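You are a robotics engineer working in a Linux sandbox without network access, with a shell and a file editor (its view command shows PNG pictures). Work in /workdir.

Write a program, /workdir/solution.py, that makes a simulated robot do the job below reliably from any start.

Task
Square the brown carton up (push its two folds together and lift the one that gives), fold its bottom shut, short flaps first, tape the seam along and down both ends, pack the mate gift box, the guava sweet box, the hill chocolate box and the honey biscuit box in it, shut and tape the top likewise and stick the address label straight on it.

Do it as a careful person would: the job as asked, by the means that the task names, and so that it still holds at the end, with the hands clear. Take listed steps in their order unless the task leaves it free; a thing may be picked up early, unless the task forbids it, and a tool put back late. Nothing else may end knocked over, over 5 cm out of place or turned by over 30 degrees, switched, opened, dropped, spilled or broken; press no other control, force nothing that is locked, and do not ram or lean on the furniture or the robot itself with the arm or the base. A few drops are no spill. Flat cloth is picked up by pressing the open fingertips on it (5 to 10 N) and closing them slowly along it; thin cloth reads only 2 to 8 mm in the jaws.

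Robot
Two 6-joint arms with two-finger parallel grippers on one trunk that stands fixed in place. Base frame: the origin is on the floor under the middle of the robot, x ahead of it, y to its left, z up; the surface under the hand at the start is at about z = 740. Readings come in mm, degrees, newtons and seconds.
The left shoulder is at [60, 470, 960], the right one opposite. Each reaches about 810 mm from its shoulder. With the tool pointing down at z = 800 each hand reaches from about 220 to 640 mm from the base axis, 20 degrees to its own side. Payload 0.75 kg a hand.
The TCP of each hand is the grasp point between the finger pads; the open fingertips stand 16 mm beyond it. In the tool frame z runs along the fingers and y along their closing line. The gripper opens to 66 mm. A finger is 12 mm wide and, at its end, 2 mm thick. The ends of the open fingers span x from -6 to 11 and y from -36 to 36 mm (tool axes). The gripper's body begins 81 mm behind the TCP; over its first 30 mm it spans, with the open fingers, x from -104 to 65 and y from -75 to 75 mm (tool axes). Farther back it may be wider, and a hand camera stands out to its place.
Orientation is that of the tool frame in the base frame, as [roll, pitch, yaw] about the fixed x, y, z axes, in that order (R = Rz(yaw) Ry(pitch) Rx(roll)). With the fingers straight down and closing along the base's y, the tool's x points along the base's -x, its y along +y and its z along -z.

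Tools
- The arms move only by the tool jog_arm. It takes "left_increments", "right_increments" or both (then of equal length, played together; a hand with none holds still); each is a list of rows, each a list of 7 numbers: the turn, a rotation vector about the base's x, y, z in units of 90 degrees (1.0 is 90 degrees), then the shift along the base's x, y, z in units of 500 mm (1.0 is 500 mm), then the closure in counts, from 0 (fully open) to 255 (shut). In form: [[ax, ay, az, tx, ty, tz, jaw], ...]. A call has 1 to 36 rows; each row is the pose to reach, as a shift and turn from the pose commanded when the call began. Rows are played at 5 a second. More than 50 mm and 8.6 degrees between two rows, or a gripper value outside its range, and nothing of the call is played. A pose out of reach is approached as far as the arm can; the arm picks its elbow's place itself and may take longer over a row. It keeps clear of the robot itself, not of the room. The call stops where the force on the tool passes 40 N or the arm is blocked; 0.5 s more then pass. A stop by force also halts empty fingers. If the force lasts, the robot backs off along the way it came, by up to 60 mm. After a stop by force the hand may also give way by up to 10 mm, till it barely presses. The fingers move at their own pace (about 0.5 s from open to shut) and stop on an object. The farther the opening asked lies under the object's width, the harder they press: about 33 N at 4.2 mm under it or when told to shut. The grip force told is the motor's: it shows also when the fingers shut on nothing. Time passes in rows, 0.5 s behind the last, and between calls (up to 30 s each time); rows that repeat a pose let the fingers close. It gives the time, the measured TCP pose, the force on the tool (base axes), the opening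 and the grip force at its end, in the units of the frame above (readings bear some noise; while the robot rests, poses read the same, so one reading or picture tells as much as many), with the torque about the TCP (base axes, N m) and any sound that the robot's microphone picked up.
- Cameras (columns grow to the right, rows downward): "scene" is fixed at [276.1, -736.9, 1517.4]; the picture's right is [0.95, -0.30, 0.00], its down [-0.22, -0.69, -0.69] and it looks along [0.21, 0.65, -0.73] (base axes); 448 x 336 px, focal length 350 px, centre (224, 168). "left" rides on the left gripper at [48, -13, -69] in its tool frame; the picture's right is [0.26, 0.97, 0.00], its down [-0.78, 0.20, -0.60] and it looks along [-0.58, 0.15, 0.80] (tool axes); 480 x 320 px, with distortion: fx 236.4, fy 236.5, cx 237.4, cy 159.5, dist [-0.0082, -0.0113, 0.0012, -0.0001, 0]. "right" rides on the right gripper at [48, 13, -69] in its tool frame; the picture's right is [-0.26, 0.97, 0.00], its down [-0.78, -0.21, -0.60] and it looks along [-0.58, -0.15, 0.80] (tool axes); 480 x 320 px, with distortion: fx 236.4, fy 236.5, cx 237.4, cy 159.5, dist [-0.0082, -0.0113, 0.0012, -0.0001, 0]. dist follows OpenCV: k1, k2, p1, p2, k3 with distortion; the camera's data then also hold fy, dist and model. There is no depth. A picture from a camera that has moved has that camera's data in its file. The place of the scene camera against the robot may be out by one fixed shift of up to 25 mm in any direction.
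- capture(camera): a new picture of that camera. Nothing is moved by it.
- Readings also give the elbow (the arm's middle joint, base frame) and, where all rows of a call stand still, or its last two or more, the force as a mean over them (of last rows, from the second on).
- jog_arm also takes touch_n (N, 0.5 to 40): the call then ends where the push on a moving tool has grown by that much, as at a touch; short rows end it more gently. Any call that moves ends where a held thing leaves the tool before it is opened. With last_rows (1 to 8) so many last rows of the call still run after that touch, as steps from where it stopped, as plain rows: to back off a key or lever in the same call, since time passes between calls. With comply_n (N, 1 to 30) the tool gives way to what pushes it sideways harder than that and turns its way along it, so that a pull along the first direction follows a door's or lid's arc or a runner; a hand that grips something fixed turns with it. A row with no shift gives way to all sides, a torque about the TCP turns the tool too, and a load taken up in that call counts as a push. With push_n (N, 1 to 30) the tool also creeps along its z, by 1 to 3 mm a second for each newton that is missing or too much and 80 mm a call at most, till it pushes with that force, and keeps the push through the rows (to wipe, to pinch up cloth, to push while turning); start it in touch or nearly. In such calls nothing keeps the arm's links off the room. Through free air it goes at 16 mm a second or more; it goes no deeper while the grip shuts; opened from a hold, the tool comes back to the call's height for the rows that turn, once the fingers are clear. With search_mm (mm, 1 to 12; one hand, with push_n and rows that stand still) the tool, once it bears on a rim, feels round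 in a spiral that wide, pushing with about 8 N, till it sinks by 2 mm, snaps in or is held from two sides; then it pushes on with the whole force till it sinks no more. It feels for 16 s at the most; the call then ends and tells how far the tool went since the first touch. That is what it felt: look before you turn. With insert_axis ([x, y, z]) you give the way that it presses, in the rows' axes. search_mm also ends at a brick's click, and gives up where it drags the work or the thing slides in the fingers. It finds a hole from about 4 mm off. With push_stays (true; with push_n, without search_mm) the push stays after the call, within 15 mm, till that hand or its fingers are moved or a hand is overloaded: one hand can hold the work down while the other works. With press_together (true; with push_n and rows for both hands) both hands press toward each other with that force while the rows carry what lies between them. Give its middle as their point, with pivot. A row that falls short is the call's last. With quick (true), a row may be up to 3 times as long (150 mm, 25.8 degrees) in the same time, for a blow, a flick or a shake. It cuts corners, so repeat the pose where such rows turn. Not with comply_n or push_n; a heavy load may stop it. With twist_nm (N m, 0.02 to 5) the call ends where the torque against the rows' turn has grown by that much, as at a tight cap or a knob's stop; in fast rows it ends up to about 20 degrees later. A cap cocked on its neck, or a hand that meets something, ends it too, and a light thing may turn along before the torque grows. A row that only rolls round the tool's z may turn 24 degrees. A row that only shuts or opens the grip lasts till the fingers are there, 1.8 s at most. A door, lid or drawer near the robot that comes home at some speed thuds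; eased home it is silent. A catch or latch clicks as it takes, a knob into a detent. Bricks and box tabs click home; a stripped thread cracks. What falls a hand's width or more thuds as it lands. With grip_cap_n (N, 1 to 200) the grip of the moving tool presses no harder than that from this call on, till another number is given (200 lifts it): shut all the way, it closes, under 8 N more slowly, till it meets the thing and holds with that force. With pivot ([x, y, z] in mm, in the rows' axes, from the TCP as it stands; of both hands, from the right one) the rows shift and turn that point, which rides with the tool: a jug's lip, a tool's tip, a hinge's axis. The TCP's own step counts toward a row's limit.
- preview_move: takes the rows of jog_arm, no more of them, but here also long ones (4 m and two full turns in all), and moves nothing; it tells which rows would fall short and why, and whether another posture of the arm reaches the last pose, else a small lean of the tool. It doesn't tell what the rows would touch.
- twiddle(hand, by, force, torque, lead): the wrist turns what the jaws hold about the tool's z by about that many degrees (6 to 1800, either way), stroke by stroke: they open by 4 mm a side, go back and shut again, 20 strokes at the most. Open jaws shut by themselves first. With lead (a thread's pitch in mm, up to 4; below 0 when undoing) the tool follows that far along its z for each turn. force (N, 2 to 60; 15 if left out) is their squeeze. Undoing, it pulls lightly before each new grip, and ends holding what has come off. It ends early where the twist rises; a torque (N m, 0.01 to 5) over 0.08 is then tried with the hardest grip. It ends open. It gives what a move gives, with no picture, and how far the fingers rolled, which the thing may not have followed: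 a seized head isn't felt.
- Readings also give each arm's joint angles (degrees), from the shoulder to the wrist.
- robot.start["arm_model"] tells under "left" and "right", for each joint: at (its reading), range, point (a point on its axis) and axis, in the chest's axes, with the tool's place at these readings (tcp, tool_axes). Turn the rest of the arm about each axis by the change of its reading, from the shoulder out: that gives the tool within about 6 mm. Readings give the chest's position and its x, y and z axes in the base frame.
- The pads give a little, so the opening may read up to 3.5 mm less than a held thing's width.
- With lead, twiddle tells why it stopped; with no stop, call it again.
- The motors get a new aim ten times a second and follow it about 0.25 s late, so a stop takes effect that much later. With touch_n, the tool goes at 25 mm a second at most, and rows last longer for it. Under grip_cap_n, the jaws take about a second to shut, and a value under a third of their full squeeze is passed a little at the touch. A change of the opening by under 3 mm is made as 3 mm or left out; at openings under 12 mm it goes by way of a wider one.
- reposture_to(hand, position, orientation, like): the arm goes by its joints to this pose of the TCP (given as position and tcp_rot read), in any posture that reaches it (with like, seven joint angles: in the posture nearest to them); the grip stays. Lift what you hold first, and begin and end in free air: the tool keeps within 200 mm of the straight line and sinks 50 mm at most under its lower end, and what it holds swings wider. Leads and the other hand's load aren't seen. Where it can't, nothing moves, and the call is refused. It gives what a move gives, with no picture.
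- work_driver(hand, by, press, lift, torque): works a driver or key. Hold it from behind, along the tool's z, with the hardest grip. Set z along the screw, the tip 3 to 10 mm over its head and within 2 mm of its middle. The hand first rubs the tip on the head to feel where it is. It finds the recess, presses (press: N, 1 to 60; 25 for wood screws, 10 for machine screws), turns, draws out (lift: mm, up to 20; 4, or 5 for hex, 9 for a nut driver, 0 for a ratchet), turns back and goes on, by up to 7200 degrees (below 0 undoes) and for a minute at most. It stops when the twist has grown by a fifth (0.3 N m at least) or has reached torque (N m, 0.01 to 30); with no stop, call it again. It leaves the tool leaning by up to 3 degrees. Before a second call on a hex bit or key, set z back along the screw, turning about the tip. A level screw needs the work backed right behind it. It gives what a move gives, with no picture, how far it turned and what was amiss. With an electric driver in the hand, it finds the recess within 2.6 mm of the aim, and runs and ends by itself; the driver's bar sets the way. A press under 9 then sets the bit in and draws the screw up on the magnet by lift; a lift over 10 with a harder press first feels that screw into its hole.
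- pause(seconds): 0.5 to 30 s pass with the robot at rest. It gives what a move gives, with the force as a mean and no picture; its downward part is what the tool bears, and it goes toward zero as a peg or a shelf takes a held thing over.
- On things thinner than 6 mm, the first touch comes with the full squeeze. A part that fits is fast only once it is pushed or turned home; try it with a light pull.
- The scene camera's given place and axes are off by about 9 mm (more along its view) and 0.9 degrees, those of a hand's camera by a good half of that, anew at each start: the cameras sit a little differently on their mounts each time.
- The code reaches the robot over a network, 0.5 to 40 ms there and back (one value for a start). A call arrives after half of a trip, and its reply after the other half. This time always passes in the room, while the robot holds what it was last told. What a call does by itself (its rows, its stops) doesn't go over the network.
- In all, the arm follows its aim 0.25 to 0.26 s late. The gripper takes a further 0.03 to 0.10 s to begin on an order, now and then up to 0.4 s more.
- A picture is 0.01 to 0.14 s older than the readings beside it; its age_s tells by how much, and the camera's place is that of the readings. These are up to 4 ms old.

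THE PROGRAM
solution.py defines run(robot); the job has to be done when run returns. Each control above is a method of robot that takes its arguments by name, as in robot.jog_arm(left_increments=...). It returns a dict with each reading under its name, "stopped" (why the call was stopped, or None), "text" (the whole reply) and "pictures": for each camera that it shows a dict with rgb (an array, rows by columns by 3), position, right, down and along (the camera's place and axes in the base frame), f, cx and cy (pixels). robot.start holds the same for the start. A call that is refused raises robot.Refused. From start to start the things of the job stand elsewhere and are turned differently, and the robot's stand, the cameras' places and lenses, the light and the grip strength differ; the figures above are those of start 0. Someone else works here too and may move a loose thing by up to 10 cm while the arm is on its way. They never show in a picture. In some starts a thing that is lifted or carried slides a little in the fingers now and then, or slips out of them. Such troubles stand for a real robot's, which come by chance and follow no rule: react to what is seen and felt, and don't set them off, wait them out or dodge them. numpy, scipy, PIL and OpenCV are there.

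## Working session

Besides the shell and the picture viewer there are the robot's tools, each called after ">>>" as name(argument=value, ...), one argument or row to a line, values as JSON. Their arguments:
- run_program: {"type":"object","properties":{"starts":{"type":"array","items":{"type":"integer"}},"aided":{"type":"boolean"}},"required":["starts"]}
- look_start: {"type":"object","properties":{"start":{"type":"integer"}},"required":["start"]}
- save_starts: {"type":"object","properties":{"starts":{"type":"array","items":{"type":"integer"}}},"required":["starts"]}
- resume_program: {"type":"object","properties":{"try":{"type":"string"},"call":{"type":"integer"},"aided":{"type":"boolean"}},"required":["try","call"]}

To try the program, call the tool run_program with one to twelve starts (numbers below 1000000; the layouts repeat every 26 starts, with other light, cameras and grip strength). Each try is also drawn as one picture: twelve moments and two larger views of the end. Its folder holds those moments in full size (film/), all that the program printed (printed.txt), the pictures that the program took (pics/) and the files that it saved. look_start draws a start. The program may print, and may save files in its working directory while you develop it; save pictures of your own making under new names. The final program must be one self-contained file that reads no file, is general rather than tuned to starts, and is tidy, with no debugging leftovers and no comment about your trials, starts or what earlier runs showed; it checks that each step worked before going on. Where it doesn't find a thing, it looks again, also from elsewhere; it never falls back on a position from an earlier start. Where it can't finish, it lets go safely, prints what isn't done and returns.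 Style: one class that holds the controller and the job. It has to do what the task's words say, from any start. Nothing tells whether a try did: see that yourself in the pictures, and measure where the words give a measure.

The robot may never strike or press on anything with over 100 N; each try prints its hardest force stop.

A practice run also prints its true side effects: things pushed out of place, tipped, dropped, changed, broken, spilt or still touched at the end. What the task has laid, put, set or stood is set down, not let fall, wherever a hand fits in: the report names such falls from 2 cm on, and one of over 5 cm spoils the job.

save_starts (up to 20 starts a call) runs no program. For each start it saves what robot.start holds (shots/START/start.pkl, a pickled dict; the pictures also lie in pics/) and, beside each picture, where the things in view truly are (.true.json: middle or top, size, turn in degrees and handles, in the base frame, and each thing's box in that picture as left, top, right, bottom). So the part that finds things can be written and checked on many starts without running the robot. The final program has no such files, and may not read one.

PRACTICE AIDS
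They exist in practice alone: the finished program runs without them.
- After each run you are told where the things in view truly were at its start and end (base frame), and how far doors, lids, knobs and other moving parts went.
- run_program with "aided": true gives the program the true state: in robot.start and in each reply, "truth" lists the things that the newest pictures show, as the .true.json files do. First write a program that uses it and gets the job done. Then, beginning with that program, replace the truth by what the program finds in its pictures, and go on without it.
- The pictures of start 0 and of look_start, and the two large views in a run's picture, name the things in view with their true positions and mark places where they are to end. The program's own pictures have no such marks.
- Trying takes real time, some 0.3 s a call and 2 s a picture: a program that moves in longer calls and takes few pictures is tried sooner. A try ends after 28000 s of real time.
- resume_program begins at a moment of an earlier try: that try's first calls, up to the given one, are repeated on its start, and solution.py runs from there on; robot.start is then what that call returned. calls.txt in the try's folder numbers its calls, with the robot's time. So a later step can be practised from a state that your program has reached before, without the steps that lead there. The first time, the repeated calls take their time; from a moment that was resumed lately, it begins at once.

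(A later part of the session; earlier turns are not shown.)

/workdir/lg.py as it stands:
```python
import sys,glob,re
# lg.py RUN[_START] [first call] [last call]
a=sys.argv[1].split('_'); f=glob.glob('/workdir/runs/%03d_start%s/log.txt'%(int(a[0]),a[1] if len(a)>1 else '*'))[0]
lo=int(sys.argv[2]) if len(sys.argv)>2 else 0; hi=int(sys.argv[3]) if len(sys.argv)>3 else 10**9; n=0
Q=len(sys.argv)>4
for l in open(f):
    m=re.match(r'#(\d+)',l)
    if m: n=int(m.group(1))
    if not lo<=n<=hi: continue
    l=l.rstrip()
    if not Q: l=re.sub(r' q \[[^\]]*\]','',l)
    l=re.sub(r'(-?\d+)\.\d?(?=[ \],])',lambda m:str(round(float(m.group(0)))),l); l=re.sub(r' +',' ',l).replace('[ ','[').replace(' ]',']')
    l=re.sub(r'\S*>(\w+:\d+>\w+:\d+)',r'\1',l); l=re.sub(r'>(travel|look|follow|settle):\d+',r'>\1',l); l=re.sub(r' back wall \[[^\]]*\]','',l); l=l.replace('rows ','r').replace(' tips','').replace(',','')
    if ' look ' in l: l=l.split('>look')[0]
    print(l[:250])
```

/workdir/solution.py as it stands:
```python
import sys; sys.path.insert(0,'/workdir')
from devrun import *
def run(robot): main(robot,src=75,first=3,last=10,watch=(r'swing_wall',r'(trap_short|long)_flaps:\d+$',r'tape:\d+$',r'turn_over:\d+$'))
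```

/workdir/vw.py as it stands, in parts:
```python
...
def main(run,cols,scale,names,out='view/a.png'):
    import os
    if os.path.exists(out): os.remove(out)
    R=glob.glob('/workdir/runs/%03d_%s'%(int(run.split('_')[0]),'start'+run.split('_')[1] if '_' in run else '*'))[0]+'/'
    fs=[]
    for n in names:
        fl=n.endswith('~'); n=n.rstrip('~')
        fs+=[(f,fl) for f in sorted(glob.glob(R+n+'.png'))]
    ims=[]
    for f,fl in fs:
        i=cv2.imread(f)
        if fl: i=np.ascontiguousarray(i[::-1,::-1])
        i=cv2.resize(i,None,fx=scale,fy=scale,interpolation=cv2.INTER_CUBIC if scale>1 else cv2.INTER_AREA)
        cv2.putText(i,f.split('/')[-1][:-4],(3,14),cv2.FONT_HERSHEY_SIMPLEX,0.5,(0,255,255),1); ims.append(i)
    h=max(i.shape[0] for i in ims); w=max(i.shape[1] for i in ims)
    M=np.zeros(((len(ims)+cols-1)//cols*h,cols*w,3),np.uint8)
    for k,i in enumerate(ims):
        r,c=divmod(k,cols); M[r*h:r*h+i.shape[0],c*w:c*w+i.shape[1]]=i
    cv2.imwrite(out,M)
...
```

```bash
cd /workdir; python3 lg.py 079 | grep -v "seek_box\|look " | grep -v "^ T" | tail -75; ls runs/079_start0 | tr '\n' ' '
```

```text
#72 t80 raise_fold:1035>swing_wall:1028 r9 | r [400 -360 834] lag [-7 26 0] F [-1 -14 -1] w 66.0
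 P73 front [395 -107 765] -91 11 bbf 0 btf 0 bw 178 ftf 0 lbf 0 ltf 0 lw 2 rbf 0 rtf 0
#74 t82 raise_fold:1037>swing_wall:1028 r4 | r [404 -357 834] lag [-12 37 0] F [-6 -21 5] w 66.0
 P75 front [398 -105 765] -90 11 bbf 0 btf 0 bw 178 ftf 0 lbf 0 ltf 0 lw 2 rbf 0 rtf 0
#76 t83 raise_fold:1037>swing_wall:1028 r3 | r [402 -339 834] lag [-10 31 1] F [-6 -18 6] w 66.0
 P77 front [402 -101 742] -92 0 bbf -0 btf -0 bw 150 ftf 1 lbf -0 ltf -0 lw 30 rbf -0 rtf -0
#78 t86 raise_fold:1040>swing_wall:1028 r14 | r [400 -234 920] lag [-7 5 -4] F [-2 -5 3] w 66.0
 P79 front [397 -108 743] -91 1 bbf -0 btf -0 bw 102 fbf 0 ftf 1 lbf -0 ltf -0 lw 78 rbf -0 rtf -0 rw 78
#80 t88 raise_fold:1042>swing_wall:1028 r6 | r [408 -193 926] lag [-15 12 -22] F [-9 -15 24] w 66.0
 P81 front [404 -114 743] -91 1 bbf -0 btf -0 bw 85 fbf 0 ftf 1 lbf -0 ltf -0 lw 95 rbf -0 rtf -0 rw 95
#82 t89 square_up:1060 r1 | r [408 -193 926] lag [-15 12 -16] F [-3 -9 8] w 66.0
#83 t90 square_up:1061 r7 | l [390 156 924] lag [0 0 3] F [5 -3 0] w 0.0
#84 t93 square_up:1062>swing_wall:1028 r11 | r [400 -91 878] lag [-7 1 -13] F [-6 -8 14] w 66.0
 P85 front [395 -122 742] -89 0 bbf -0 btf -0 bw 45 fbf 0 ftf 1 lbf -0 ltf -0 lw 135 rbf -0 rtf -0 rw 135
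#86 t97 square_up:1064>swing_wall:1028 r16 | r [394 -306 993] lag [-2 0 0] F [0 0 -3] w 65.9
 P87 front [394 -131 742] -89 0 bbf -0 btf -0 bw 109 fbf 0 ftf 1 lbf -0 ltf -0 lw 71 rbf -0 rtf -0 rw 71
#88 t98 overview:917>travel r5 | l [327 190 1114] lag [0 -2 3] F [0 0 -3] w 66 | r [328 -336 1110] lag [-1 1 2] F [0 1 -2] w 65.9
 fit see_tube:943>find_card:931 [362 -8 -90 74] -> [393 -9 -89 72] sd [1 0 0 0] agree 0.69
 fit see_tube:943>find_card:931 [394 16 -90 70] -> [393 -10 -89 72] sd [1 1 0 0] agree 0.74
== step 4 stand it up: call 90 sim 98 wall 180
#91 t102 stand_up:1087>travel r14 | r [249 -212 915] lag [1 1 2] F [0 1 3] w 65.9
#92 t104 stand_up:1088 r3 | r [296 -193 906] lag [0 2 2] F [-2 -3 4] w 65.9
#93 t105 stand_up:1089 r5 | r [297 -193 910] lag [-1 1 0] F [0 -3 6] w 2.6
#94 t113 stand_up:1103 r36 | r [310 -154 991] lag [1 0 3] F [1 1 2] w 2.5
#95 t114 stand_up:1104>settle r1 | r [310 -154 991] lag [0 0 2] F [3 5 -1] w 2.5
#96 t115 stand_up:1105 r4 | r [310 -152 977] lag [0 -1 -4] F [-1 2 6] w 2.5
#97 t116 stand_up:1106 r1 | r [310 -152 975] lag [1 -2 -2] F [0 1 4] w 40.6
#98 t117 stand_up:1107 r3 | r [289 -144 1039] lag [0 0 -1] F [1 1 -4] w 40.6
#99 t119 overview:917>travel r7 | l [327 190 1118] lag [0 -1 -1] F [1 0 0] w 66 | r [329 -336 1110] lag [-1 1 2] F [6 0 2] w 66.0
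 fit see_carton:1121>find_card:931 [356 -82 67 -18 0 0 0 0] -> [366 -81 66 -15 0 1 -1 0] sd [1 1 0 1 8 2 2 2] agree 0.71
== step 5 fold the short bottom flaps: call 101 sim 119 wall 260
#102 t121 fold_short_flaps:1149>travel r6 | l [255 -28 1034] lag [1 -1 1] F [-5 10 -5] w 66 | r [461 -149 1033] lag [0 -2 2] F [-7 -4 -2] w 66.0
#103 t122 <lambda>:1425>fold_short_flaps:1150 r3 | l [248 -39 988] lag [-1 -2 1] F [2 -2 4] w 66 | r [470 -140 988] lag [0 0 1] F [1 1 1] w 66.0
#104 t123 <lambda>:1425>fold_short_flaps:1151 r1 | l [247 -37 986] lag [0 -3 3] F [-2 5 0] w 2 | r [470 -140 987] lag [0 0 2] F [-1 -1 2] w 2.3
#105 t126 <lambda>:1425>fold_short_flaps:1158 r9 | l [255 -51 986] lag [1 -2 2] F [-1 6 -1] w 2 | r [479 -147 987] lag [1 -2 2] F [-8 -5 -3] w 2.3
#106 t126 fold_short_flaps:1162>follow r2 | l [263 -58 986] lag [4 0 2] F [-5 10 -2] w 13 | r [471 -146 987] lag [-3 3 1] F [-4 -4 0] w 12.6
#107 t127 fold_short_flaps:1162>follow r2 | l [270 -65 986] lag [8 2 0] F [-6 9 -2] w 18 | r [462 -144 987] lag [-5 4 0] F [-4 -6 -2] w 18.1
#108 t128 fold_short_flaps:1162>follow r2 | l [281 -72 983] lag [7 4 1] F [0 -5 6] w 25 | r [452 -139 986] lag [-5 4 -2] F [-2 -6 -1] w 25.0
#109 t129 fold_short_flaps:1162>follow r2 | l [289 -74 981] lag [9 2 0] F [0 -9 3] w 31 | r [440 -132 982] lag [-4 2 -2] F [-3 -5 0] w 30.6
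#110 t130 fold_short_flaps:1162>follow r2 | l [305 -78 975] lag [4 1 -1] F [-1 -9 4] w 36 | r [429 -128 974] lag [-4 3 0] F [-1 -6 1] w 36.1
#111 t131 fold_short_flaps:1162>follow r2 | l [320 -80 968] lag [-3 0 -3] F [0 -9 4] w 41 | r [420 -124 965] lag [-2 2 -1] F [-2 -7 2] w 40.7
#112 t132 fold_short_flaps:1162>follow r2 | l [327 -79 954] lag [-8 -2 -3] F [2 -9 4] w 36 | r [412 -119 952] lag [4 -2 -1] F [-5 -6 4] w 35.8
#113 t133 fold_short_flaps:1162>follow r2 | l [328 -78 942] lag [-11 -2 -5] F [0 -4 4] w 32 | r [409 -116 935] lag [8 -6 1] F [-8 -6 2] w 31.5
#114 t134 fold_short_flaps:1162>follow r2 | l [327 -76 922] lag [-11 -3 2] F [1 -1 5] w 31 | r [411 -115 925] lag [8 -8 -1] F [-10 -5 4] w 31.2
#115 t136 <lambda>:1425>fold_short_flaps:1165 r5 | l [319 -79 1030] lag [-2 -1 5] F [0 0 -4] w 32 | r [423 -123 918] lag [5 -4 0] F [-10 -3 3] w 0.0
== step 6 trap the short bottom flaps: call 115 sim 136 wall 340
#116 t137 trap_short_flaps:1179>travel r6 | l [275 44 1017] lag [0 0 2] F [0 -1 2] w 65.8
#117 t140 trap_short_flaps:1180 r9 | l [332 17 926] lag [-3 3 -10] F [2 0 10] w 49.5
 P118 front [416 -18 876] 155 90 bbf -2 btf -0 bw 92 fbf -1 ftf 1 lbf 100 ltf -0 lw 88 rbf 116 rtf -0 rw 88
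#120 t143 trap_short_flaps:1181 r9 | l [327 18 932] lag [-1 4 -8] F [2 0 5] w 9.6
 P121 front [411 -14 876] 156 90 bbf -1 btf 2 bw 91 fbf 37 ftf 1 lbf 101 ltf -0 lw 89 rbf 97 rtf -0 rw 89
#122 t145 trap_short_flaps:1183 r5 | r [435 -162 1013] lag [1 0 2] F [9 4 3] w 0.0
 P123 front [411 -14 876] 156 90 bbf -1 btf 2 bw 91 fbf 37 ftf 1 lbf 87 ltf -0 lw 89 rbf 97 rtf -0 rw 89
#124 t146 trap_short_flaps:1184 r7 | l [319 17 936] lag [7 7 -10] F [-3 7 9] w 6.6
 P125 front [406 -16 886] 154 91 bbf -1 btf 0 bw 90 fbf 56 ftf 2 lbf 88 ltf -0 lw 90 rbf 93 rtf -0 rw 90
#126 t149 trap_short_flaps:1185 r9 | l [261 66 980] lag [0 0 4] F [1 -7 0] w 44.5
 P127 front [352 47 876] 165 90 bbf -1 btf 1 bw 90 fbf 22 ftf 0 lbf 84 ltf 0 lw 90 rbf 82 rtf -0 rw 90
#128 t151 overview:917>travel r7 | l [328 190 1116] lag [-1 -1 2] F [0 -1 -3] w 66 | r [325 -335 1110] lag [2 0 2] F [5 2 2] w 66.0
 fit see_carton:1121>find_card:931 [316 -34 69 0 88 88 28 0] -> [323 -35 64 1 88 88 18 0] sd [1 1 1 1 8 8 2 2] agree 0.84
== step 7 fold the long bottom flaps: call 130 sim 151 wall 418
#131 t154 fold_long_flaps:1200>travel r12 | l [375 74 1020] lag [0 -1 0] F [-6 4 -2] w 66 | r [268 -152 1021] lag [-2 0 2] F [4 3 1] w 66.0
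#132 t155 fold_long_flaps:1201 r3 | l [358 37 988] lag [0 0 -1] F [1 1 2] w 66 | r [281 -127 986] lag [-1 2 0] F [0 -2 1] w 66.0
 P133 front [359 43 876] 155 90 bbf -0 btf 1 bw 90 fbf 18 ftf 1 lbf 83 ltf 0 lw 90 rbf 81 rtf -0 rw 90
#134 t156 fold_long_flaps:1202>follow r1 | l [358 34 986] lag [-3 -3 0] F [-6 6 0] w 66 | r [282 -122 986] lag [0 2 1] F [-2 -6 -2] w 66.0
#135 t157 fold_long_flaps:1202>follow r2 | l [365 30 981] lag [-16 -12 -1] F [-3 13 2] w 66 | r [287 -112 985] lag [0 2 2] F [-5 -11 -2] w 66.0
#136 t158 fold_long_flaps:1202>follow r2 | l [378 30 975] lag [-33 -23 -4] F [9 15 9] w 66 | r [290 -109 981] lag [1 8 4] F [-11 -23 2] w 66.0
#137 t159 fold_long_flaps:1202>follow r3 | l [399 40 967] lag [0 0 0] F [5 0 0] w 66 | r [296 -103 975] lag [0 0 0] F [2 2 2] w 66 ['stopped in row 3 (left hand): the arm was blocked (hand on something outside); the commanded pose is now the measured
FAILED at call 137 Traceback (most recent call last):
 File "/workdir/devrun.py" line 60 in main
 check(k); say('== step %d %s: call %d sim %.0f wall %.0f'%(ksteps[k][0]link.nj.now['time_s']time.time()-t0)); steps[k][1]()
 ~~~~~~~~~~~^^
 File "/workdir/job.py" line 1204 in fold_long_flaps
 raise RuntimeError('the long flaps do not fold')
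RuntimeError: the long flaps do not fold

calls.txt ck03.pkl ck04.pkl ck05.pkl ck06.pkl ck07.pkl f041.png f042.png f044.png f053.png f054.png f056.png f057.png f062.png f063.png f065.png f066.png f089.png f090.png f100.png f101.png f129.png f130.png film film.png log.txt p073.png p075.png p077.png p079.png p081.png p085.png p087.png p118.png p121.png p123.png p125.png p127.png p133.png pics printed.txt solution.py v041.pkl v042.pkl v044.pkl v053.pkl v054.pkl v056.pkl v057.pkl v062.pkl v063.pkl v065.pkl v066.pkl v089.pkl v090.pkl v100.pkl v101.pkl v129.pkl v130.pkl 
```

```bash
cd /workdir; cat > crop.py <<'E'
import sys,cv2,numpy as np,glob
# crop.py RUN cols scale x0 y0 x1 y1 names..
run=sys.argv[1]; R=glob.glob('/workdir/runs/%03d_%s'%(int(run.split('_')[0]),'start'+run.split('_')[1] if '_' in run else '*'))[0]+'/'
cols=int(sys.argv[2]); sc=float(sys.argv[3]); x0,y0,x1,y1=map(int,sys.argv[4:8]); ims=[]
for n in sys.argv[8:]:
  for f in sorted(glob.glob(R+n+'.png')):
    i=cv2.resize(cv2.imread(f)[y0:y1,x0:x1],None,fx=sc,fy=sc,interpolation=cv2.INTER_CUBIC); cv2.putText(i,f.split('/')[-1][:-4],(3,14),cv2.FONT_HERSHEY_SIMPLEX,0.5,(0,255,255),1); ims.append(i)
while len(ims)%cols: ims.append(ims[0]*0)
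cv2.imwrite('/workdir/view/a.png',np.vstack([np.hstack(ims[k:k+cols]) for k in range(0,len(ims),cols)]))
E
python3 crop.py 079 3 2.4 90 20 310 220 p118 p121 p123 p125 p127 p133
```

```text
(no output)
```

View /workdir/view/a.png

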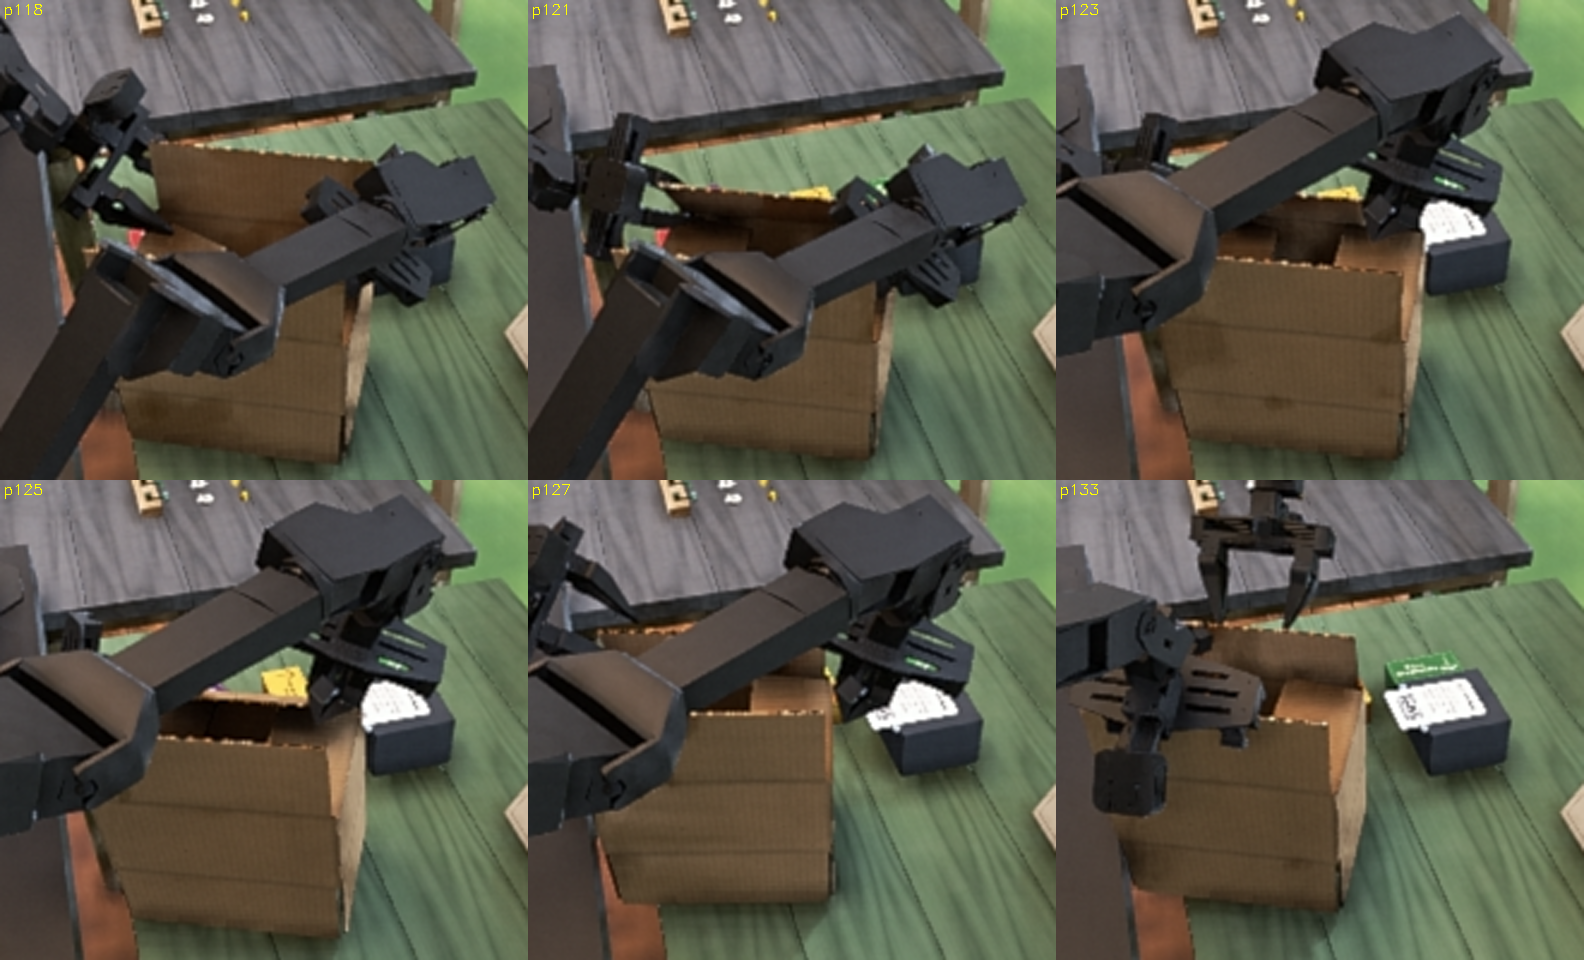

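```bash
cd /workdir; for d in runs/0[2-6]*; do echo "$d $(wc -l < $d/solution.py) $(grep -c . $d/printed.txt) $(grep -o '^def [a-z_0-9]*' $d/solution.py | cut -c5- | tr '\n' ' ') $(grep -m1 '^ *#' $d/solution.py | cut -c1-90)"; done
```

```text
runs/020_start0 15 13 run  
runs/021_start0 16 12 run  
runs/022_start13 20 7 tilt run  
runs/023_start13 20 8 tilt run  
runs/024_start13 19 12 tilt run  
runs/025_start13 12 3 tilt run  
runs/026_start13 25 22 tilt run  
runs/027_start13 18 12 run  
runs/028_start13 22 19 pinch run  
runs/029_start13 16 14 run  
runs/030_start13 12 18 run  
runs/031_start13 21 21 flap run  
runs/032_start13 17 17 run  
runs/033_start13 17 18 run  
runs/034_start13 17 30 run  
runs/035_start13 15 26 run  
runs/036_start13 28 16 wipe run  
runs/037_start13 28 20 wipe run  
runs/038_start13 29 21 wipe run  
runs/039_start13 24 22 wipe run  
runs/040_start13 23 15 wipe run  
runs/041_start13 21 16 wipe run  
runs/042_start13 16 16 wipe run  
runs/043_start13 14 14 run  
runs/044_start13 14 25 run  
runs/045_start13 20 21 run  
runs/046_start13 20 17 run  
runs/047_start13 14 18 run  
runs/048_start13 26 17 run  
runs/049_start13 26 24 run  
runs/050_start13 23 14 run  
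runs/051_start13 17 13 run  
runs/052_start13 22 21 run  
runs/053_start13 14 12 run  
runs/054_start13 15 14 run  
runs/055_start13 14 22 run  
runs/056_start13 12 8 run  
runs/057_start13 20 42 run  
runs/058_start13 16 29 run  
runs/059_start13 12 11 run  
runs/060_start13 16 18 run  
runs/061_start13 21 23 run  
runs/062_start13 18 34 run  
runs/063_start13 11 16 run  
runs/064_start13 19 15 run  
runs/065_start13 25 8 run  
runs/066_start13 11 12 run  
runs/067_start13 15 16 run  
runs/068_start13 12 18 run  
runs/069_start13 16 2 run  
```

```bash
cd /workdir; for n in 043 044 045 046 047 048 049; do echo "=== $n"; tail -n +3 runs/${n}_start13/solution.py | cut -c1-260; cut -c1-230 runs/${n}_start13/printed.txt; done
```

```text
=== 043
def run(robot):
    d=Dev(robot,(42,82))
    c,n=A(373.5,-68.5,927),Rz(-5)@X; l=np.cross(Z,n)
    def P(h,a,w,**k):
        out=SIDE[h]*n
        return wipe(c+87*out,out,-SIDE[h]*l,a,w,gam=48,ds=5,**k)
    d.play({h:d.jpath(h,*P(h,-15,50,back=90,dz=20)) for h in SIDE},quiet=True)
    d.both(*[[P(h,-15,50,back=40),P(h,-15,50)] for h in SIDE],step=20,quiet=True); d.state('in',pic='a0')
    off=None
    for k,seq in enumerate([((-4,40),(6,36),(14,36)),((24,36),(34,36)),((46,36),(60,36)),((75,34),(90,30))]):
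        off=d.follow({h:[P(h,a,w,tau=max(0,a)/6,r=62) for a,w in seq] for h in SIDE},off,log=k>0,gain=0.5); d.state('%d'%seq[-1][0],pic='a%d'%(k+1))
        if not off: break
#85 in front [287.0, -58.0, 876.0] -95.0 90 bbf 0 btf 2 bw 92 fbf -1 ftf 0 lbf 70 ltf -0 lw 88 rbf 65 rw 88
#89 14 front [285.0, -61.0, 876.0] -97.0 89 bbf 4 btf 1 bw 91 fbf 5 ftf 0 lbf 70 lw 89 rbf 65 rtf -0 rw 89
   #90 l miss [-16.9  -6.    2.5] off [17.5  5.3  1.8] F [-11.5   9.8   2.3]
   #90 r miss [14.8 -9.7  0.1] off [-14.8   5.5  10.5] F [14.5  3.4 -1.1]
   #91 l miss [-24.9 -12.2   7.1] off [29.9 11.4 -1.8] F [-17.8  12.    5.6]
   #91 r miss [ 23.2 -16.3   2.3] off [-26.4  13.7   9.3] F [20.2  0.  -0.5]
#92 34 front [285.0, -70.0, 876.0] -98.0 89 bbf 5 btf 1 bw 90 fbf 6 ftf 1 lbf 70 lw 90 rbf 66 rw 90
   #93 l miss [-34.8 -18.1  12.7] off [40.8 17.6 -7. ] F [-20.9  12.   13.3]
   #93 r miss [ 30.6 -19.9   7.8] off [-38.9  22.    5.1] F [25.6 -2.7  1.4]
  STOP stopped in row 4 (right hand): the arm was blocked (hand on something outside); the commanded pose is now the measured one
   #94 l miss [-49.8 -25.5  19.1] off [ 39.8  18.4 -10. ] F [ 1.4 -2.7 -0.4]
   #94 r miss [ 40.7 -21.3  18.5] off [-39.3  21.7  -2.8] F [ 1.1  0.5 -0.1]
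   follow ended
#95 60 front [281.0, -81.0, 876.0] -96.0 90 bbf 6 btf 2 bw 90 fbf 5 ftf 2 lbf 70 ltf -0 lw 90 rbf 66 rw 90
=== 044
def run(robot):
    d=Dev(robot,(42,82))
    c,n=A(373.5,-68.5,927),Rz(-5)@X; l=np.cross(Z,n)
    def P(h,rho,w,**k):
        out=-n
        return corner(c+87*out,out,-SIDE[h]*l,rho,w,**k)
    d.play({h:d.jpath(h,*P(h,0,66,dz=110,ds=50,do=-25)) for h in SIDE},quiet=True)
    d.both(*[[P(h,0,66,dz=60,ds=15,do=-25),P(h,0,66,dz=45,do=-25)] for h in SIDE],step=20,quiet=True); d.state('in',pic='a0')
    d.both(*[[P(h,0,50,dz=-8,do=-18)] for h in SIDE],step=15); d.state('down',pic='a1')
    for k,(rho,w) in enumerate(((16,20),(35,20),(55,20),(75,20),(90,18))):
        d.both(*[[P(h,rho,w,dz=-8)] for h in SIDE],step=15,turn=5); d.state('%d'%rho,pic='a%d'%(k+2))
    d.both(*[[P(h,80,24,dz=5,ds=30),P(h,70,40,dz=10,ds=80)] for h in SIDE],step=15,turn=5); d.state('out',pic='a7')
#85 in front [287.0, -58.0, 876.0] -95.0 90 bbf 0 bw 92 ftf 0 lbf 70 ltf -0 lw 88 rbf 65 rtf -0 rw 88
#86  l p [299.4  19.7 926.3] e [ 1.6 -1.7  8.7] [-1.   0.3 -1.2] F [ 1.  -0.5  3.5] w 49.9 q [  52   15  116   94   27 -114]
#86  r p [ 286.3 -139.2  925.3] e [3.  4.7 7.7] [ 1.2 -0.2  1.5] F [0.1 1.  4.4] w 49.9 q [  43   -2  140  111   28 -132]
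#87 down front [287.0, -58.0, 876.0] -95.0 90 bbf 0 fbf -1 ftf 0 lbf 108 ltf -0 lw 88 rbf 111 rtf -0 rw 88
#88  l p [292.2  20.9 930.6] e [-2.8 -3.9  9.4] [-1.6  0.1 -1. ] F [-2.4 -1.3  4.1] w 20.0 q [ 49  17 111  80  37 -89]
#88  r p [ 278.4 -138.6  930.7] e [-1.6  8.1  9.5] [ 2.4 -0.3  1.7] F [-3.3  0.8  8. ] w 19.1 q [  39    0  136   91   37 -104]
#89 16 front [280.0, -57.0, 876.0] -95.0 90 bbf 0 fbf -1 ftf 5 lbf 109 ltf -0 lw 88 rbf 107 rtf -0 rw 88
#90  l p [297.1  18.8 940.2] e [ 1.6 -5.9 15.1] [-2.9 -0.5  0.5] F [-1.6 -4.2  8.2] w 19.3 q [ 45  21 104  75  51 -70]
#90  r p [ 278.9 -138.6  938.3] e [-1.6  8.2 13.2] [ 2.7 -1.2  1.6] F [-4.6 -0.9 13.4] w 20.0 q [ 34   4 130  80  51 -83]
#91 35 front [279.0, -57.0, 876.0] -95.0 90 bbf 0 fbf 16 ftf 6 lbf 102 ltf -0 lw 88 rbf 102 rtf -0 rw 88
#92  l p [300.9  17.8 948.1] e [ 4.6 -6.9 19.8] [-3.3 -0.4  1.4] F [-0.1 -3.1 11.9] w 17.9 q [ 42  27  97  76  65 -55]
#92  r p [ 281.5 -138.7  944.5] e [ 0.2  8.2 16.2] [ 3.4 -1.   0.5] F [-7.2 -2.9 17.3] w 18.2 q [ 30  11 125  78  66 -68]
#93 55 front [275.0, -57.0, 876.0] -95.0 90 bbf 0 bw 92 fbf 35 lbf 94 ltf -0 lw 88 rbf 97 rtf -0 rw 88
  STOP stopped in row 5 (right hand): the force on the tool passed its limit at 41 N (the readings are from after the stop); the commanded pose is now the measured one
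#94  l p [305.4  15.7 952.3] e [0. 0. 0.] [0. 0. 0.] F [ 1.9 -2.9  5.9] w 19.6 q [ 40  32  92  77  74 -42]
#94  r p [ 286.1 -138.3  947.8] e [0. 0. 0.] [0. 0. 0.] F [ 0.8 -0.6  5.5] w 19.8 q [ 28  16 120  77  74 -55]
#95 75 front [275.0, -57.0, 877.0] -95.0 90 bbf 0 fbf 46 ftf 0 lbf 108 ltf -0 lw 88 rbf 90 rtf -0 rw 88
  STOP stopped in row 5 (right hand): the force on the tool passed its limit at 52 N (the readings are from after the stop); the commanded pose is now the measured one
#96  l p [305.2  15.9 963.7] e [0. 0. 0.] [0. 0. 0.] F [-1.3  0.3  7. ] w 16.8 q [ 40  32  90  78  78 -36]
#96  r p [ 285.8 -138.5  959. ] e [0. 0. 0.] [0. 0. 0.] F [-0.7  0.2  5.4] w 17.2 q [ 27  16 119  77  78 -49]
#97 90 front [267.0, -56.0, 891.0] -95.0 96 bbf 0 fbf 48 ftf 0 lbf 107 ltf -0 lw 88 rbf 96 rtf -0 rw 88
  STOP stopped in row 4 (left hand): the force on the tool passed its limit at 50 N (the readings are from after the stop); the commanded pose is now the measured one
#98  l p [292.6  15.5 972.5] e [0. 0. 0.] [0. 0. 0.] F [-3.8  3.6  4.7] w 38.9 q [ 41  30  92  80  78 -37]
#98  r p [ 274.1 -135.5  968.9] e [0. 0. 0.] [0. 0. 0.] F [-1.8  2.9  5. ] w 39.8 q [ 28  15 120  79  79 -50]
#99 out front [257.0, -55.0, 889.0] -95.0 95 bbf 0 fbf 35 ftf 0 lbf 107 ltf 1 lw 88 rbf 106 rtf -1 rw 88
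=== 045
def run(robot):
    d=Dev(robot,(44,87))
    c,n=A(373.5,-68.5,927),Rz(-5)@X; l=np.cross(Z,n)
    def P(h,rho,w,**k):
        return corner(c-87*n,-n,-SIDE[h]*l,rho,w,**k)
    for k,(rho,w,ds) in enumerate(((16,20,0),(45,18,4),(60,14,12),(72,11,18))):
        d.both(*[[P(h,rho,w,dz=-8,ds=ds,do=-5)] for h in SIDE],step=15,turn=5,quiet=k<2); d.state('%d'%rho,pic='a%d'%(k+2))
    d.both(*[[P(h,50,30,dz=0,ds=25,do=-8),P(h,45,40,dz=0,ds=80,do=-12),P(h,30,40,dz=60,ds=100)] for h in SIDE],step=15,turn=5,quiet=True); d.state('out',pic='a7')
    c,l,n=standing(d); n=np.cross(l,Z); c=c+927*Z; print(c,l)
    def P(h,a,w,**k):
        out=SIDE[h]*n
        return wipe(c+87*out,out,-SIDE[h]*l,a,w,gam=48,ds=5,**k)
    d.play({h:d.jpath(h,*P(h,-15 if h=='right' else 5,60,back=150,dz=20)) for h in SIDE},quiet=True)
    d.both(*[[P(h,-15 if h=='right' else 5,60,back=b) for b in (70,0)] for h in SIDE],step=20,quiet=True); d.state('in',pic='b0')
    off=None
    for k,seq in enumerate([((5,50),(15,44),(25,40)),((35,36),(46,36)),((60,36),(75,34)),((90,30),)]):
        off=d.follow({h:[P(h,max(a,15) if h=='left' else a,w,tau=max(0,a)/6,r=62) for a,w in seq] for h in SIDE},off,log=k>0,gain=0.5,fmax=26); d.state('%d'%seq[-1][0],pic='b%d'%(k+1))
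        if not off: break
#89 16 front [284.0, -58.0, 876.0] -95.0 90 bbf 0 fbf -1 ftf 2 lbf 109 ltf -0 lw 88 rbf 108 rtf -0 rw 88
#91 45 front [278.0, -57.0, 876.0] -94.0 90 bbf 0 fbf 27 ftf 5 lbf 98 ltf -0 lw 88 rbf 95 rtf -0 rw 88
#92  l p [299.9  27.1 948.3] e [-4.2 -9.6 15.7] [-3.3 -0.3  0.1] F [-2.3 -3.   9.3] w 13.3 q [ 40  28  97  75  70 -52]
#92  r p [ 282.2 -146.4  944. ] e [-4.7 13.6 11.4] [ 3.3 -0.4  1. ] F [-3.2  8.9  8.5] w 13.1 q [ 28  13 124  77  70 -65]
#93 60 front [272.0, -56.0, 876.0] -93.0 90 bbf 0 bw 92 fbf 42 lbf 90 ltf -0 lw 88 rbf 88 rtf -0 rw 88
#94  l p [300.5  25.  955.1] e [ -4.6 -17.9  25.4] [-3.6 -3.5  0.4] F [ -3.8 -13.6  18.5] w 12.4 q [ 40  30  94  77  75 -45]
#94  r p [ 284.8 -148.   949.8] e [-1.9 18.3 20.1] [ 1.9 -4.6  1.4] F [-5.6 15.1 32.4] w 11.0 q [ 26  15 121  76  75 -58]
#95 72 front [268.0, -58.0, 884.0] -93.0 93 bbf 0 fbf 48 ftf 1 lbf 108 ltf -0 lw 88 rbf 92 rtf -0 rw 88
#97 out front [286.0, -46.0, 876.0] -93.0 90 bbf 0 fbf 20 ftf -1 lbf 88 ltf 0 lw 88 rbf 78 rtf 0 rw 88
[372.2 -53.5 927. ] [0. 1. 0.]
#100 in front [286.0, -46.0, 876.0] -93.0 90 bbf 0 btf 1 bw 92 fbf 20 ftf -1 lbf 88 lw 88 rbf 78 rw 88
#104 25 front [277.0, -49.0, 876.0] -94.0 88 bbf 1 btf 1 bw 92 fbf 21 ftf 0 lbf 88 lw 88 rbf 78 rw 88
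   #105 l miss [-23.5  -9.5   3. ] off [21.6 10.9  1.8] F [-8. -1.  5.]
   #105 r miss [ 19.2 -12.7   1.9] off [-20.5   8.2   9.9] F [17.1  3.9  0.3]
   #106 l miss [-31.7 -12.7   9.5] off [37.4 17.2 -2.9] F [-18.3  11.8   9.4]
   #106 r miss [ 25.5 -16.8   3.7] off [-33.2  16.6   8. ] F [17.7  0.6 -1.4]
#107 46 front [272.0, -55.0, 876.0] -96.0 90 bbf 2 btf 1 bw 92 fbf 22 ftf 5 lbf 88 lw 88 rbf 78 rw 88
   #108 l miss [-37.5 -19.4  20.7] off [39.7 19.  -9.4] F [-27.6  17.2  19.9]
   #108 r miss [ 34.3 -18.6  14.7] off [-40.   20.6   0.5] F [30.9 -0.4  6.7]
   follow ended
#109 75 front [272.0, -62.0, 876.0] -94.0 90 bbf 2 btf 3 bw 92 fbf 22 ftf 3 lbf 88 lw 88 rbf 78 rw 88
=== 046
def run(robot):
    d=Dev(robot,(45,97))
    c,l,n=standing(d) if 0 else (A(372.2,-53.5,0),Rz(-3)@Y,0); n=np.cross(l,Z); c=c+927*Z
    def P(h,a,r=66,tau=28,do=0,w=0,**k):
        out=SIDE[h]*n
        if h=='left': return wipe(c+(93+do)*out,out,l,a,w,r=r,gam=25,tau=tau*0.7,x=-n,**k)
        return wipe(c+(89+do)*out,out,-SIDE[h]*l,a,w,r=r,gam=48 if h=='left' else 55,tau=tau,**k)
    d.play({'left':d.jpath('left',*P('left',0,do=10,back=60)),'right':d.jpath('right',*P('right',0,r=40,do=30,ds=120))},quiet=True)
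    d.both([P('left',0,do=5),P('left',5)],[P('right',0,r=0,do=20,ds=40),P('right',0,r=-8,do=8)],step=20,quiet=True); d.state('in',pic='b0')
    off=None
    for k,seq in enumerate([(20,30,40),(52,64),(78,90)]):
        off=d.follow({'left':[P('left',a,tau=max(10,28-a/3)) for a in seq],'right':[P('right',0,r=-8) for a in seq]},off,log=True,gain=0.5,fmax=26); d.state('%d'%seq[-1],pic='b%d'%(k+1))
        if not off: return
    d.both([P('left',50,do=15),P('left',0,do=25),P('left',0,r=-8,do=8)],[P('right',0,r=0,do=15),P('right',0,do=12),P('right',0,do=8)],step=25,quiet=True); d.state('in',pic='b4')
    off=None
    for k,seq in enumerate([(5,15,25),(38,50),(64,78),(90,)]):
        off=d.follow({'right':[P('right',a,tau=max(10,28-a/3)) for a in seq],'left':[P('left',0,r=-8) for a in seq]},off,log=True,gain=0.5,fmax=26); d.state('%d'%seq[-1],pic='b%d'%(k+5))
        if not off: return
#100 in front [277.0, -41.0, 876.0] -79.0 90 bbf 0 btf 1 bw 92 fbf 20 lbf 88 lw 88 rbf 78 rtf 0 rw 88
   #101 l miss [-8.3 -1.5 -2. ] off [4.2 0.8 1. ] F [-5.   8.5 -2.8]
   #101 r miss [  6.5  -2.9 -15.9] off [-3.3  1.4  8. ] F [12.4  4.2 -1.9]
   #102 l miss [-7.7 -3.6 -1. ] off [8.  2.6 1.5] F [-6.6  7.4 -2.4]
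   #102 r miss [  4.2  -1.8 -11.3] off [-5.4  2.3 13.6] F [13.9  4.6 -4. ]
   #103 l miss [-18.3  -9.    0.1] off [17.1  7.1  1.5] F [-10.6   6.4  -0.1]
   #103 r miss [ 4.  -2.5 -8.2] off [-7.4  3.6 17.7] F [15.6  5.4 -5.1]
#104 40 front [289.0, -4.0, 878.0] -90.0 90 bbf 0 btf 1 bw 92 fbf 22 lbf 88 lw 88 rbf 78 rtf 0 rw 88
   #105 l miss [-22.8 -10.8   2.3] off [28.6 12.5  0.3] F [-13.5   8.1   0.8]
   #105 r miss [10.6 -8.3 -5.9] off [-12.7   7.7  20.7] F [17.8  4.9 -0.6]
   #106 l miss [-29.4 -15.    6.1] off [40.8 18.8 -2.6] F [-18.3   7.1   5.7]
   #106 r miss [ 13.8 -11.8  -4.8] off [-19.6  13.6  23.1] F [23.8  3.5 -7.3]
#107 64 front [303.0, -4.0, 878.0] -93.0 90 bbf -0 btf 1 bw 92 fbf 23 ftf -2 lbf 88 rbf 78 rtf 0 rw 88
   #108 l miss [-33.4 -20.2  13.6] off [39.8 20.  -6.5] F [-22.    7.4  13. ]
   #108 r miss [ 17.2 -16.1  -4.5] off [-28.2  21.7  25.3] F [28.5  1.8 -9.6]
   follow ended
#109 90 front [307.0, -5.0, 876.0] -94.0 89 bbf -0 btf 1 bw 92 fbf 24 ftf -6 lbf 88 rbf 79 rtf 0 rw 88
=== 047
def run(robot):
    d=Dev(robot,(42,80))
    c0={h:d.c(h) for h in SIDE}
    def up(t): d.both(*[[c0[h]+Z*110] for h in SIDE],step=25,quiet=True); d.state(t)
    def down(t,dz=0): d.both(*[[c0[h]+Z*dz] for h in SIDE],step=25,quiet=True); d.state(t)
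    d.call('pause',seconds=30); d.state('held'); up('after 30 s')
    d.call('pause',seconds=10); d.state('10 s later')
    for k in range(3): down('down'); up('up')
    down('down')
    d.both(*[[(c0[h]-Z*25-SIDE[h]*Y*25,Rx(SIDE[h]*-12)@d.cmd[h][1],255)] for h in SIDE],step=8); d.state('deep')
    d.both(*[[c0[h]-Z*40-SIDE[h]*Y*45] for h in SIDE],step=8); d.state('deep')
    d.both(*[[c0[h]] for h in SIDE],step=25,quiet=True); up('up')
#82 held front [287.0, -60.0, 876.0] -94.0 90 bbf 0 btf 4 bw 93 fbf -1 lbf 128 ltf -0 lw 87 rbf 122 rtf -0 rw 87
#84 after 30 s front [285.0, -62.0, 876.0] -95.0 90 bbf 0 bw 92 fbf -1 lbf 77 ltf -0 lw 88 rbf 74 rtf -0 rw 88
#86 10 s later front [285.0, -62.0, 876.0] -95.0 90 bbf 0 bw 92 fbf -1 lbf 77 ltf -0 lw 88 rbf 74 rtf -0 rw 88
#88 down front [287.0, -62.0, 876.0] -95.0 90 bbf 0 btf 2 bw 92 fbf -1 lbf 128 ltf -0 lw 88 rbf 122 rtf -0 rw 88
#90 up front [280.0, -63.0, 876.0] -96.0 90 bbf 0 bw 92 fbf -1 lbf 77 ltf -0 lw 88 rbf 74 rtf -0 rw 88
#92 down front [282.0, -63.0, 876.0] -96.0 90 bbf 0 btf 1 bw 92 fbf -1 lbf 128 ltf -0 lw 88 rbf 122 rtf -0 rw 88
#94 up front [275.0, -62.0, 876.0] -96.0 90 bbf 0 bw 92 fbf -1 lbf 77 ltf -0 lw 88 rbf 74 rtf -0 rw 88
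#96 down front [278.0, -62.0, 876.0] -96.0 90 bbf 0 btf 1 bw 92 fbf -1 lbf 129 ltf -0 lw 88 rbf 122 rtf -0 rw 88
#98 up front [271.0, -61.0, 876.0] -97.0 90 bbf 0 bw 92 fbf -1 lbf 77 ltf -0 lw 88 rbf 74 rtf -0 rw 88
#100 down front [274.0, -61.0, 876.0] -97.0 90 bbf 0 btf 1 bw 92 fbf -1 lbf 129 ltf -0 lw 88 rbf 122 rtf -0 rw 88
#101  l p [390.   22.9 911.4] e [ -6.7 -19.2  21.7] [-4.1 -2.5 -1.1] F [ 0.1 -8.3  8.8] w 0.0 q [52 27 84  5 44 51]
#101  r p [ 387.4 -158.5  899.7] e [ 5.7 18.1 24.7] [ 5.2 -2.6 -1.7] F [-4.   3.7 14. ] w 0.0 q [ 39  11 112  17  34  29]
#102 deep front [270.0, -60.0, 876.0] -96.0 90 bbf 1 btf -2 bw 92 fbf -1 lbf 138 ltf -0 lw 88 rbf 134 rtf -0 rw 88
  STOP stopped in row 4 (right hand): the force on the tool passed its limit at 40 N (the readings are from after the stop); the commanded pose is now the measured one
#103  l p [385.4  22.2 914. ] e [0. 0. 0.] [0. 0. 0.] F [-1.8  2.2  1.4] w 0.0 q [52 25 87  6 39 49]
#103  r p [ 383.6 -156.1  901.5] e [0. 0. 0.] [0. 0. 0.] F [-2.1 -1.2  0.2] w 0.0 q [ 40  10 113  20  32  24]
#104 deep front [266.0, -59.0, 876.0] -96.0 90 bbf 2 btf -4 bw 93 fbf -1 lbf 134 ltf -0 lw 87 rbf 130 rtf -0 rw 87
#107 up front [269.0, -61.0, 876.0] -96.0 90 bbf 1 bw 92 fbf -1 lbf 80 ltf -0 lw 88 rbf 87 rtf -0 rw 88
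=== 048
def run(robot):
    d=Dev(robot,(47,84))
    c,n=A(371.5,-71,927),Rz(-5)@X; l=np.cross(Z,n)
    def P(h,rho,w,**k):
        out=-SIDE[h]*n
        return corner(c+87*out,out,-SIDE[h]*l,rho,w,d=36,**k)
    d.both(*[[d.c(h)+Z*50-SIDE[h]*Y*60] for h in SIDE],quiet=True)
    d.play({h:d.jpath(h,*P(h,10,66,dz=100,ds=60,do=-25)) for h in SIDE},quiet=True)
    d.both(*[[P(h,10,66,dz=50,ds=15,do=-25),P(h,10,66,dz=35,do=-25),P(h,10,50,dz=-8,do=-18)] for h in SIDE],step=20,quiet=True); d.state('down',pic='a1')
    for k,(rho,w) in enumerate(((20,20),(35,16),(52,14))):
        d.both(*[[P(h,rho,w,dz=-8,do=-3)] for h in SIDE],step=15,turn=5,quiet=k<2); d.state('%d'%rho,pic='a%d'%(k+2))
    d.call('pause',seconds=4)
    d.both(*[[P(h,38,30,dz=0,do=-8),P(h,38,44,dz=0,ds=70,do=-14),P(h,30,44,dz=70,ds=90)] for h in SIDE],step=15,turn=5,quiet=True); d.state('out',pic='a7')
    try: c,l,n=standing(d); n=np.cross(l,Z); c=c+927*Z; print(c,l)
    except Exception: pass
    def P(h,a,w,**k):
        out=SIDE[h]*n
        return wipe(c+87*out,out,-SIDE[h]*l,a,w,gam=48,ds=5,**k)
    d.play({h:d.jpath(h,*P(h,0,60,back=150,dz=20)) for h in SIDE},quiet=True)
    d.both(*[[P(h,0,60,back=b) for b in (70,0)] for h in SIDE],step=20,quiet=True); d.state('in',pic='b0')
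    off=None
    for k,seq in enumerate([((15,44),(25,40),(35,36)),((46,36),(60,36)),((75,34),(90,30),)]):
        off=d.follow({h:[P(h,a,w,tau=max(0,a)/6,r=62) for a,w in seq] for h in SIDE},off,log=k>0,gain=0.5,fmax=26); d.state('%d'%seq[-1][0],pic='b%d'%(k+1))
        if not off: break
#88 down front [286.0, -62.0, 876.0] -95.0 90 bbf 0 bw 92 fbf -1 lbf 114 ltf -0 lw 88 rbf 109 rtf -0 rw 88
#90 20 front [281.0, -64.0, 876.0] -94.0 90 bbf 0 btf 0 bw 91 fbf 1 lbf 110 ltf -0 lw 89 rbf 107 rw 89
#92 35 front [282.0, -64.0, 876.0] -94.0 90 bbf 14 btf 0 bw 91 fbf 15 lbf 104 ltf -0 lw 89 rbf 100 rw 89
  STOP stopped in row 4 (right hand): the held thing left the tool; the commanded pose is now the measured one
#93  l p [459.7  14.7 943.3] e [0. 0. 0.] [0. 0. 0.] F [-0.1  1.1  0.5] w 13.8 q [  39   30   90   77   33 -152]
#93  r p [ 287.  -153.4  941.6] e [0. 0. 0.] [0. 0. 0.] F [-0.6 -0.3  1.9] w 14.0 q [ 28   8 127  77  62 -72]
#94 52 front [280.0, -65.0, 876.0] -92.0 90 bbf 25 bw 92 fbf 30 lbf 97 ltf -0 lw 88 rbf 94 rtf -0 rw 88
#97 out front [270.0, -42.0, 876.0] -90.0 90 bbf 9 bw 91 fbf 11 lbf 82 ltf 2 lw 89 rbf 80 rtf 0 rw 89
[357.  -43.8 927. ] [0. 1. 0.]
#100 in front [270.0, -42.0, 876.0] -90.0 90 bbf 9 btf 1 bw 91 fbf 11 ftf 2 lbf 82 lw 89 rbf 80 rw 89
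#104 35 front [265.0, -48.0, 876.0] -90.0 90 bbf 14 btf 0 bw 90 fbf 15 ftf 2 lbf 81 lw 90 rbf 80 rw 90
   #105 l miss [-26.3 -13.8  12.3] off [ 25.3  14.2 -18.4] F [-11.9   2.1  14. ]
   #105 r miss [22.  -7.5 11.9] off [-25.4   8.6  -8.1] F [19.2  8.7  8. ]
   #106 l miss [-33.5 -18.   19.1] off [ 34.1  18.8 -22.6] F [-20.3   9.3  21.7]
   #106 r miss [28.5 -8.1 22. ] off [-39.   12.4 -18.8] F [24.9  6.  16.7]
   follow ended
#107 60 front [265.0, -50.0, 876.0] -91.0 90 bbf 17 btf -0 bw 90 fbf 17 ftf 2 lbf 81 lw 90 rbf 81 rw 90
=== 049
def run(robot):
    d=Dev(robot,(47,84))
    c,n=A(371.5,-71,927),Rz(-5)@X; l=np.cross(Z,n)
    def P(h,rho,w,**k):
        out=-SIDE[h]*n
        return corner(c+87*out,out,-SIDE[h]*l,rho,w,d=32,**k)
    d.both(*[[d.c(h)+Z*50-SIDE[h]*Y*60] for h in SIDE],quiet=True)
    d.play({h:d.jpath(h,*P(h,10,66,dz=100,ds=60,do=-25),flip=h=='left') for h in SIDE},quiet=True)
    d.both(*[[P(h,10,66,dz=50,ds=15,do=-25),P(h,10,66,dz=35,do=-25),P(h,10,50,dz=-8,do=-18)] for h in SIDE],step=20,quiet=True); d.state('down',pic='a1')
    for k,(rho,w) in enumerate(((20,20),(42,16),(64,14))):
        d.both(*[[P(h,rho,w,dz=-8,do=-3)] for h in SIDE],step=15,turn=5,quiet=k<2); d.state('%d'%rho,pic='a%d'%(k+2))
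    d.call('pause',seconds=6); d.state('held')
    d.both(*[[P(h,50,30,dz=0,do=-8),P(h,45,44,dz=0,ds=70,do=-14),P(h,30,44,dz=70,ds=90)] for h in SIDE],step=15,turn=5,quiet=True); d.state('out',pic='a7')
    try: c,l,n=standing(d); n=np.cross(l,Z); c=c+927*Z; print(c,l)
    except Exception: pass
    def P(h,a,w,**k):
        out=SIDE[h]*n
        return wipe(c+87*out,out,-SIDE[h]*l,a,w,gam=48,ds=5,**k)
    d.play({h:d.jpath(h,*P(h,10,60,back=150,dz=20)) for h in SIDE},quiet=True)
    d.both(*[[P(h,10,60,back=b) for b in (70,0)] for h in SIDE],step=20,quiet=True); d.state('in',pic='b0')
    off=None
    for k,seq in enumerate([((25,44),(35,36)),((46,36),(60,36)),((75,34),(90,30),)]):
        off=d.follow({h:[P(h,a,w,tau=max(0,a)/6,r=62) for a,w in seq] for h in SIDE},off,log=k>0,gain=0.5,fmax=26); d.state('%d'%seq[-1][0],pic='b%d'%(k+1))
        if not off: break
#88 down front [285.0, -62.0, 876.0] -95.0 90 bbf 0 bw 92 fbf -1 lbf 113 ltf -0 lw 88 rbf 109 rtf -0 rw 88
#90 20 front [287.0, -64.0, 876.0] -96.0 90 bbf 2 bw 91 fbf -1 lbf 110 ltf -0 lw 89 rbf 105 rtf -0 rw 89
#92 42 front [285.0, -65.0, 876.0] -95.0 90 bbf 22 bw 92 fbf 23 lbf 100 ltf -0 lw 88 rbf 97 rtf -0 rw 88
  STOP stopped in row 3 (right hand): the held thing left the tool; the commanded pose is now the measured one
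  STOP stopped in row 3 (left hand): the held thing left the tool; the commanded pose is now the measured one
#95  l p [455.6  13.8 947.5] e [-2.3 -6.5 10.5] [-0.9 -1.1 -0.9] F [ 3.1 -3.5  7.4] w 14.0 q [ 42  27  99 -66 -26 -22]
#95  r p [ 290.  -163.   943.4] e [ 4.9 -0.7  6.4] [ 0.9 -0.9 -0.9] F [-1.7 -1.2  7.1] w 13.3 q [ 25  12 124  75  72 -61]
#96 64 front [282.0, -70.0, 876.0] -95.0 90 bbf 44 bw 91 fbf 44 lbf 90 ltf -0 lw 89 rbf 89 rtf -0 rw 89
#98 held front [282.0, -70.0, 876.0] -95.0 90 bbf 44 bw 91 fbf 44 lbf 90 ltf -0 lw 89 rbf 89 rtf -0 rw 89
#100 out back [420.0, -114.0, 876.0] None None bbf 18 bw 90 fbf 16 lbf 82 ltf -0 lw 90 rbf 82 rtf -0 rw 90
[ 333.2 -121.5  927. ] [-0.1  1.   0. ]
   ['left hand out of reach, approached as far as the arm can: row 16 (row 16: joint 6 at its end (1 is at the shoulder); short by 5.0 mm and 9.0 degrees)']
Traceback (most recent call last):
  File "solution.py", line 21, in run
    d.play({h:d.jpath(h,*P(h,10,60,back=150,dz=20)) for h in SIDE},quiet=True)
    ~~~~~~^^^^^^^^^^^^^^^^^^^^^^^^^^^^^^^^^^^^^^^^^^^^^^^^^^^^^^^^^^^^^^^^^^^^
  File "/workdir/dev.py", line 60, in play
    if any('out of reach' in l for l in extra): raise RuntimeError('out of reach')
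                                                ^^^^^^^^^^^^^^^^^^^^^^^^^^^^^^^^^^
RuntimeError: out of reach
```

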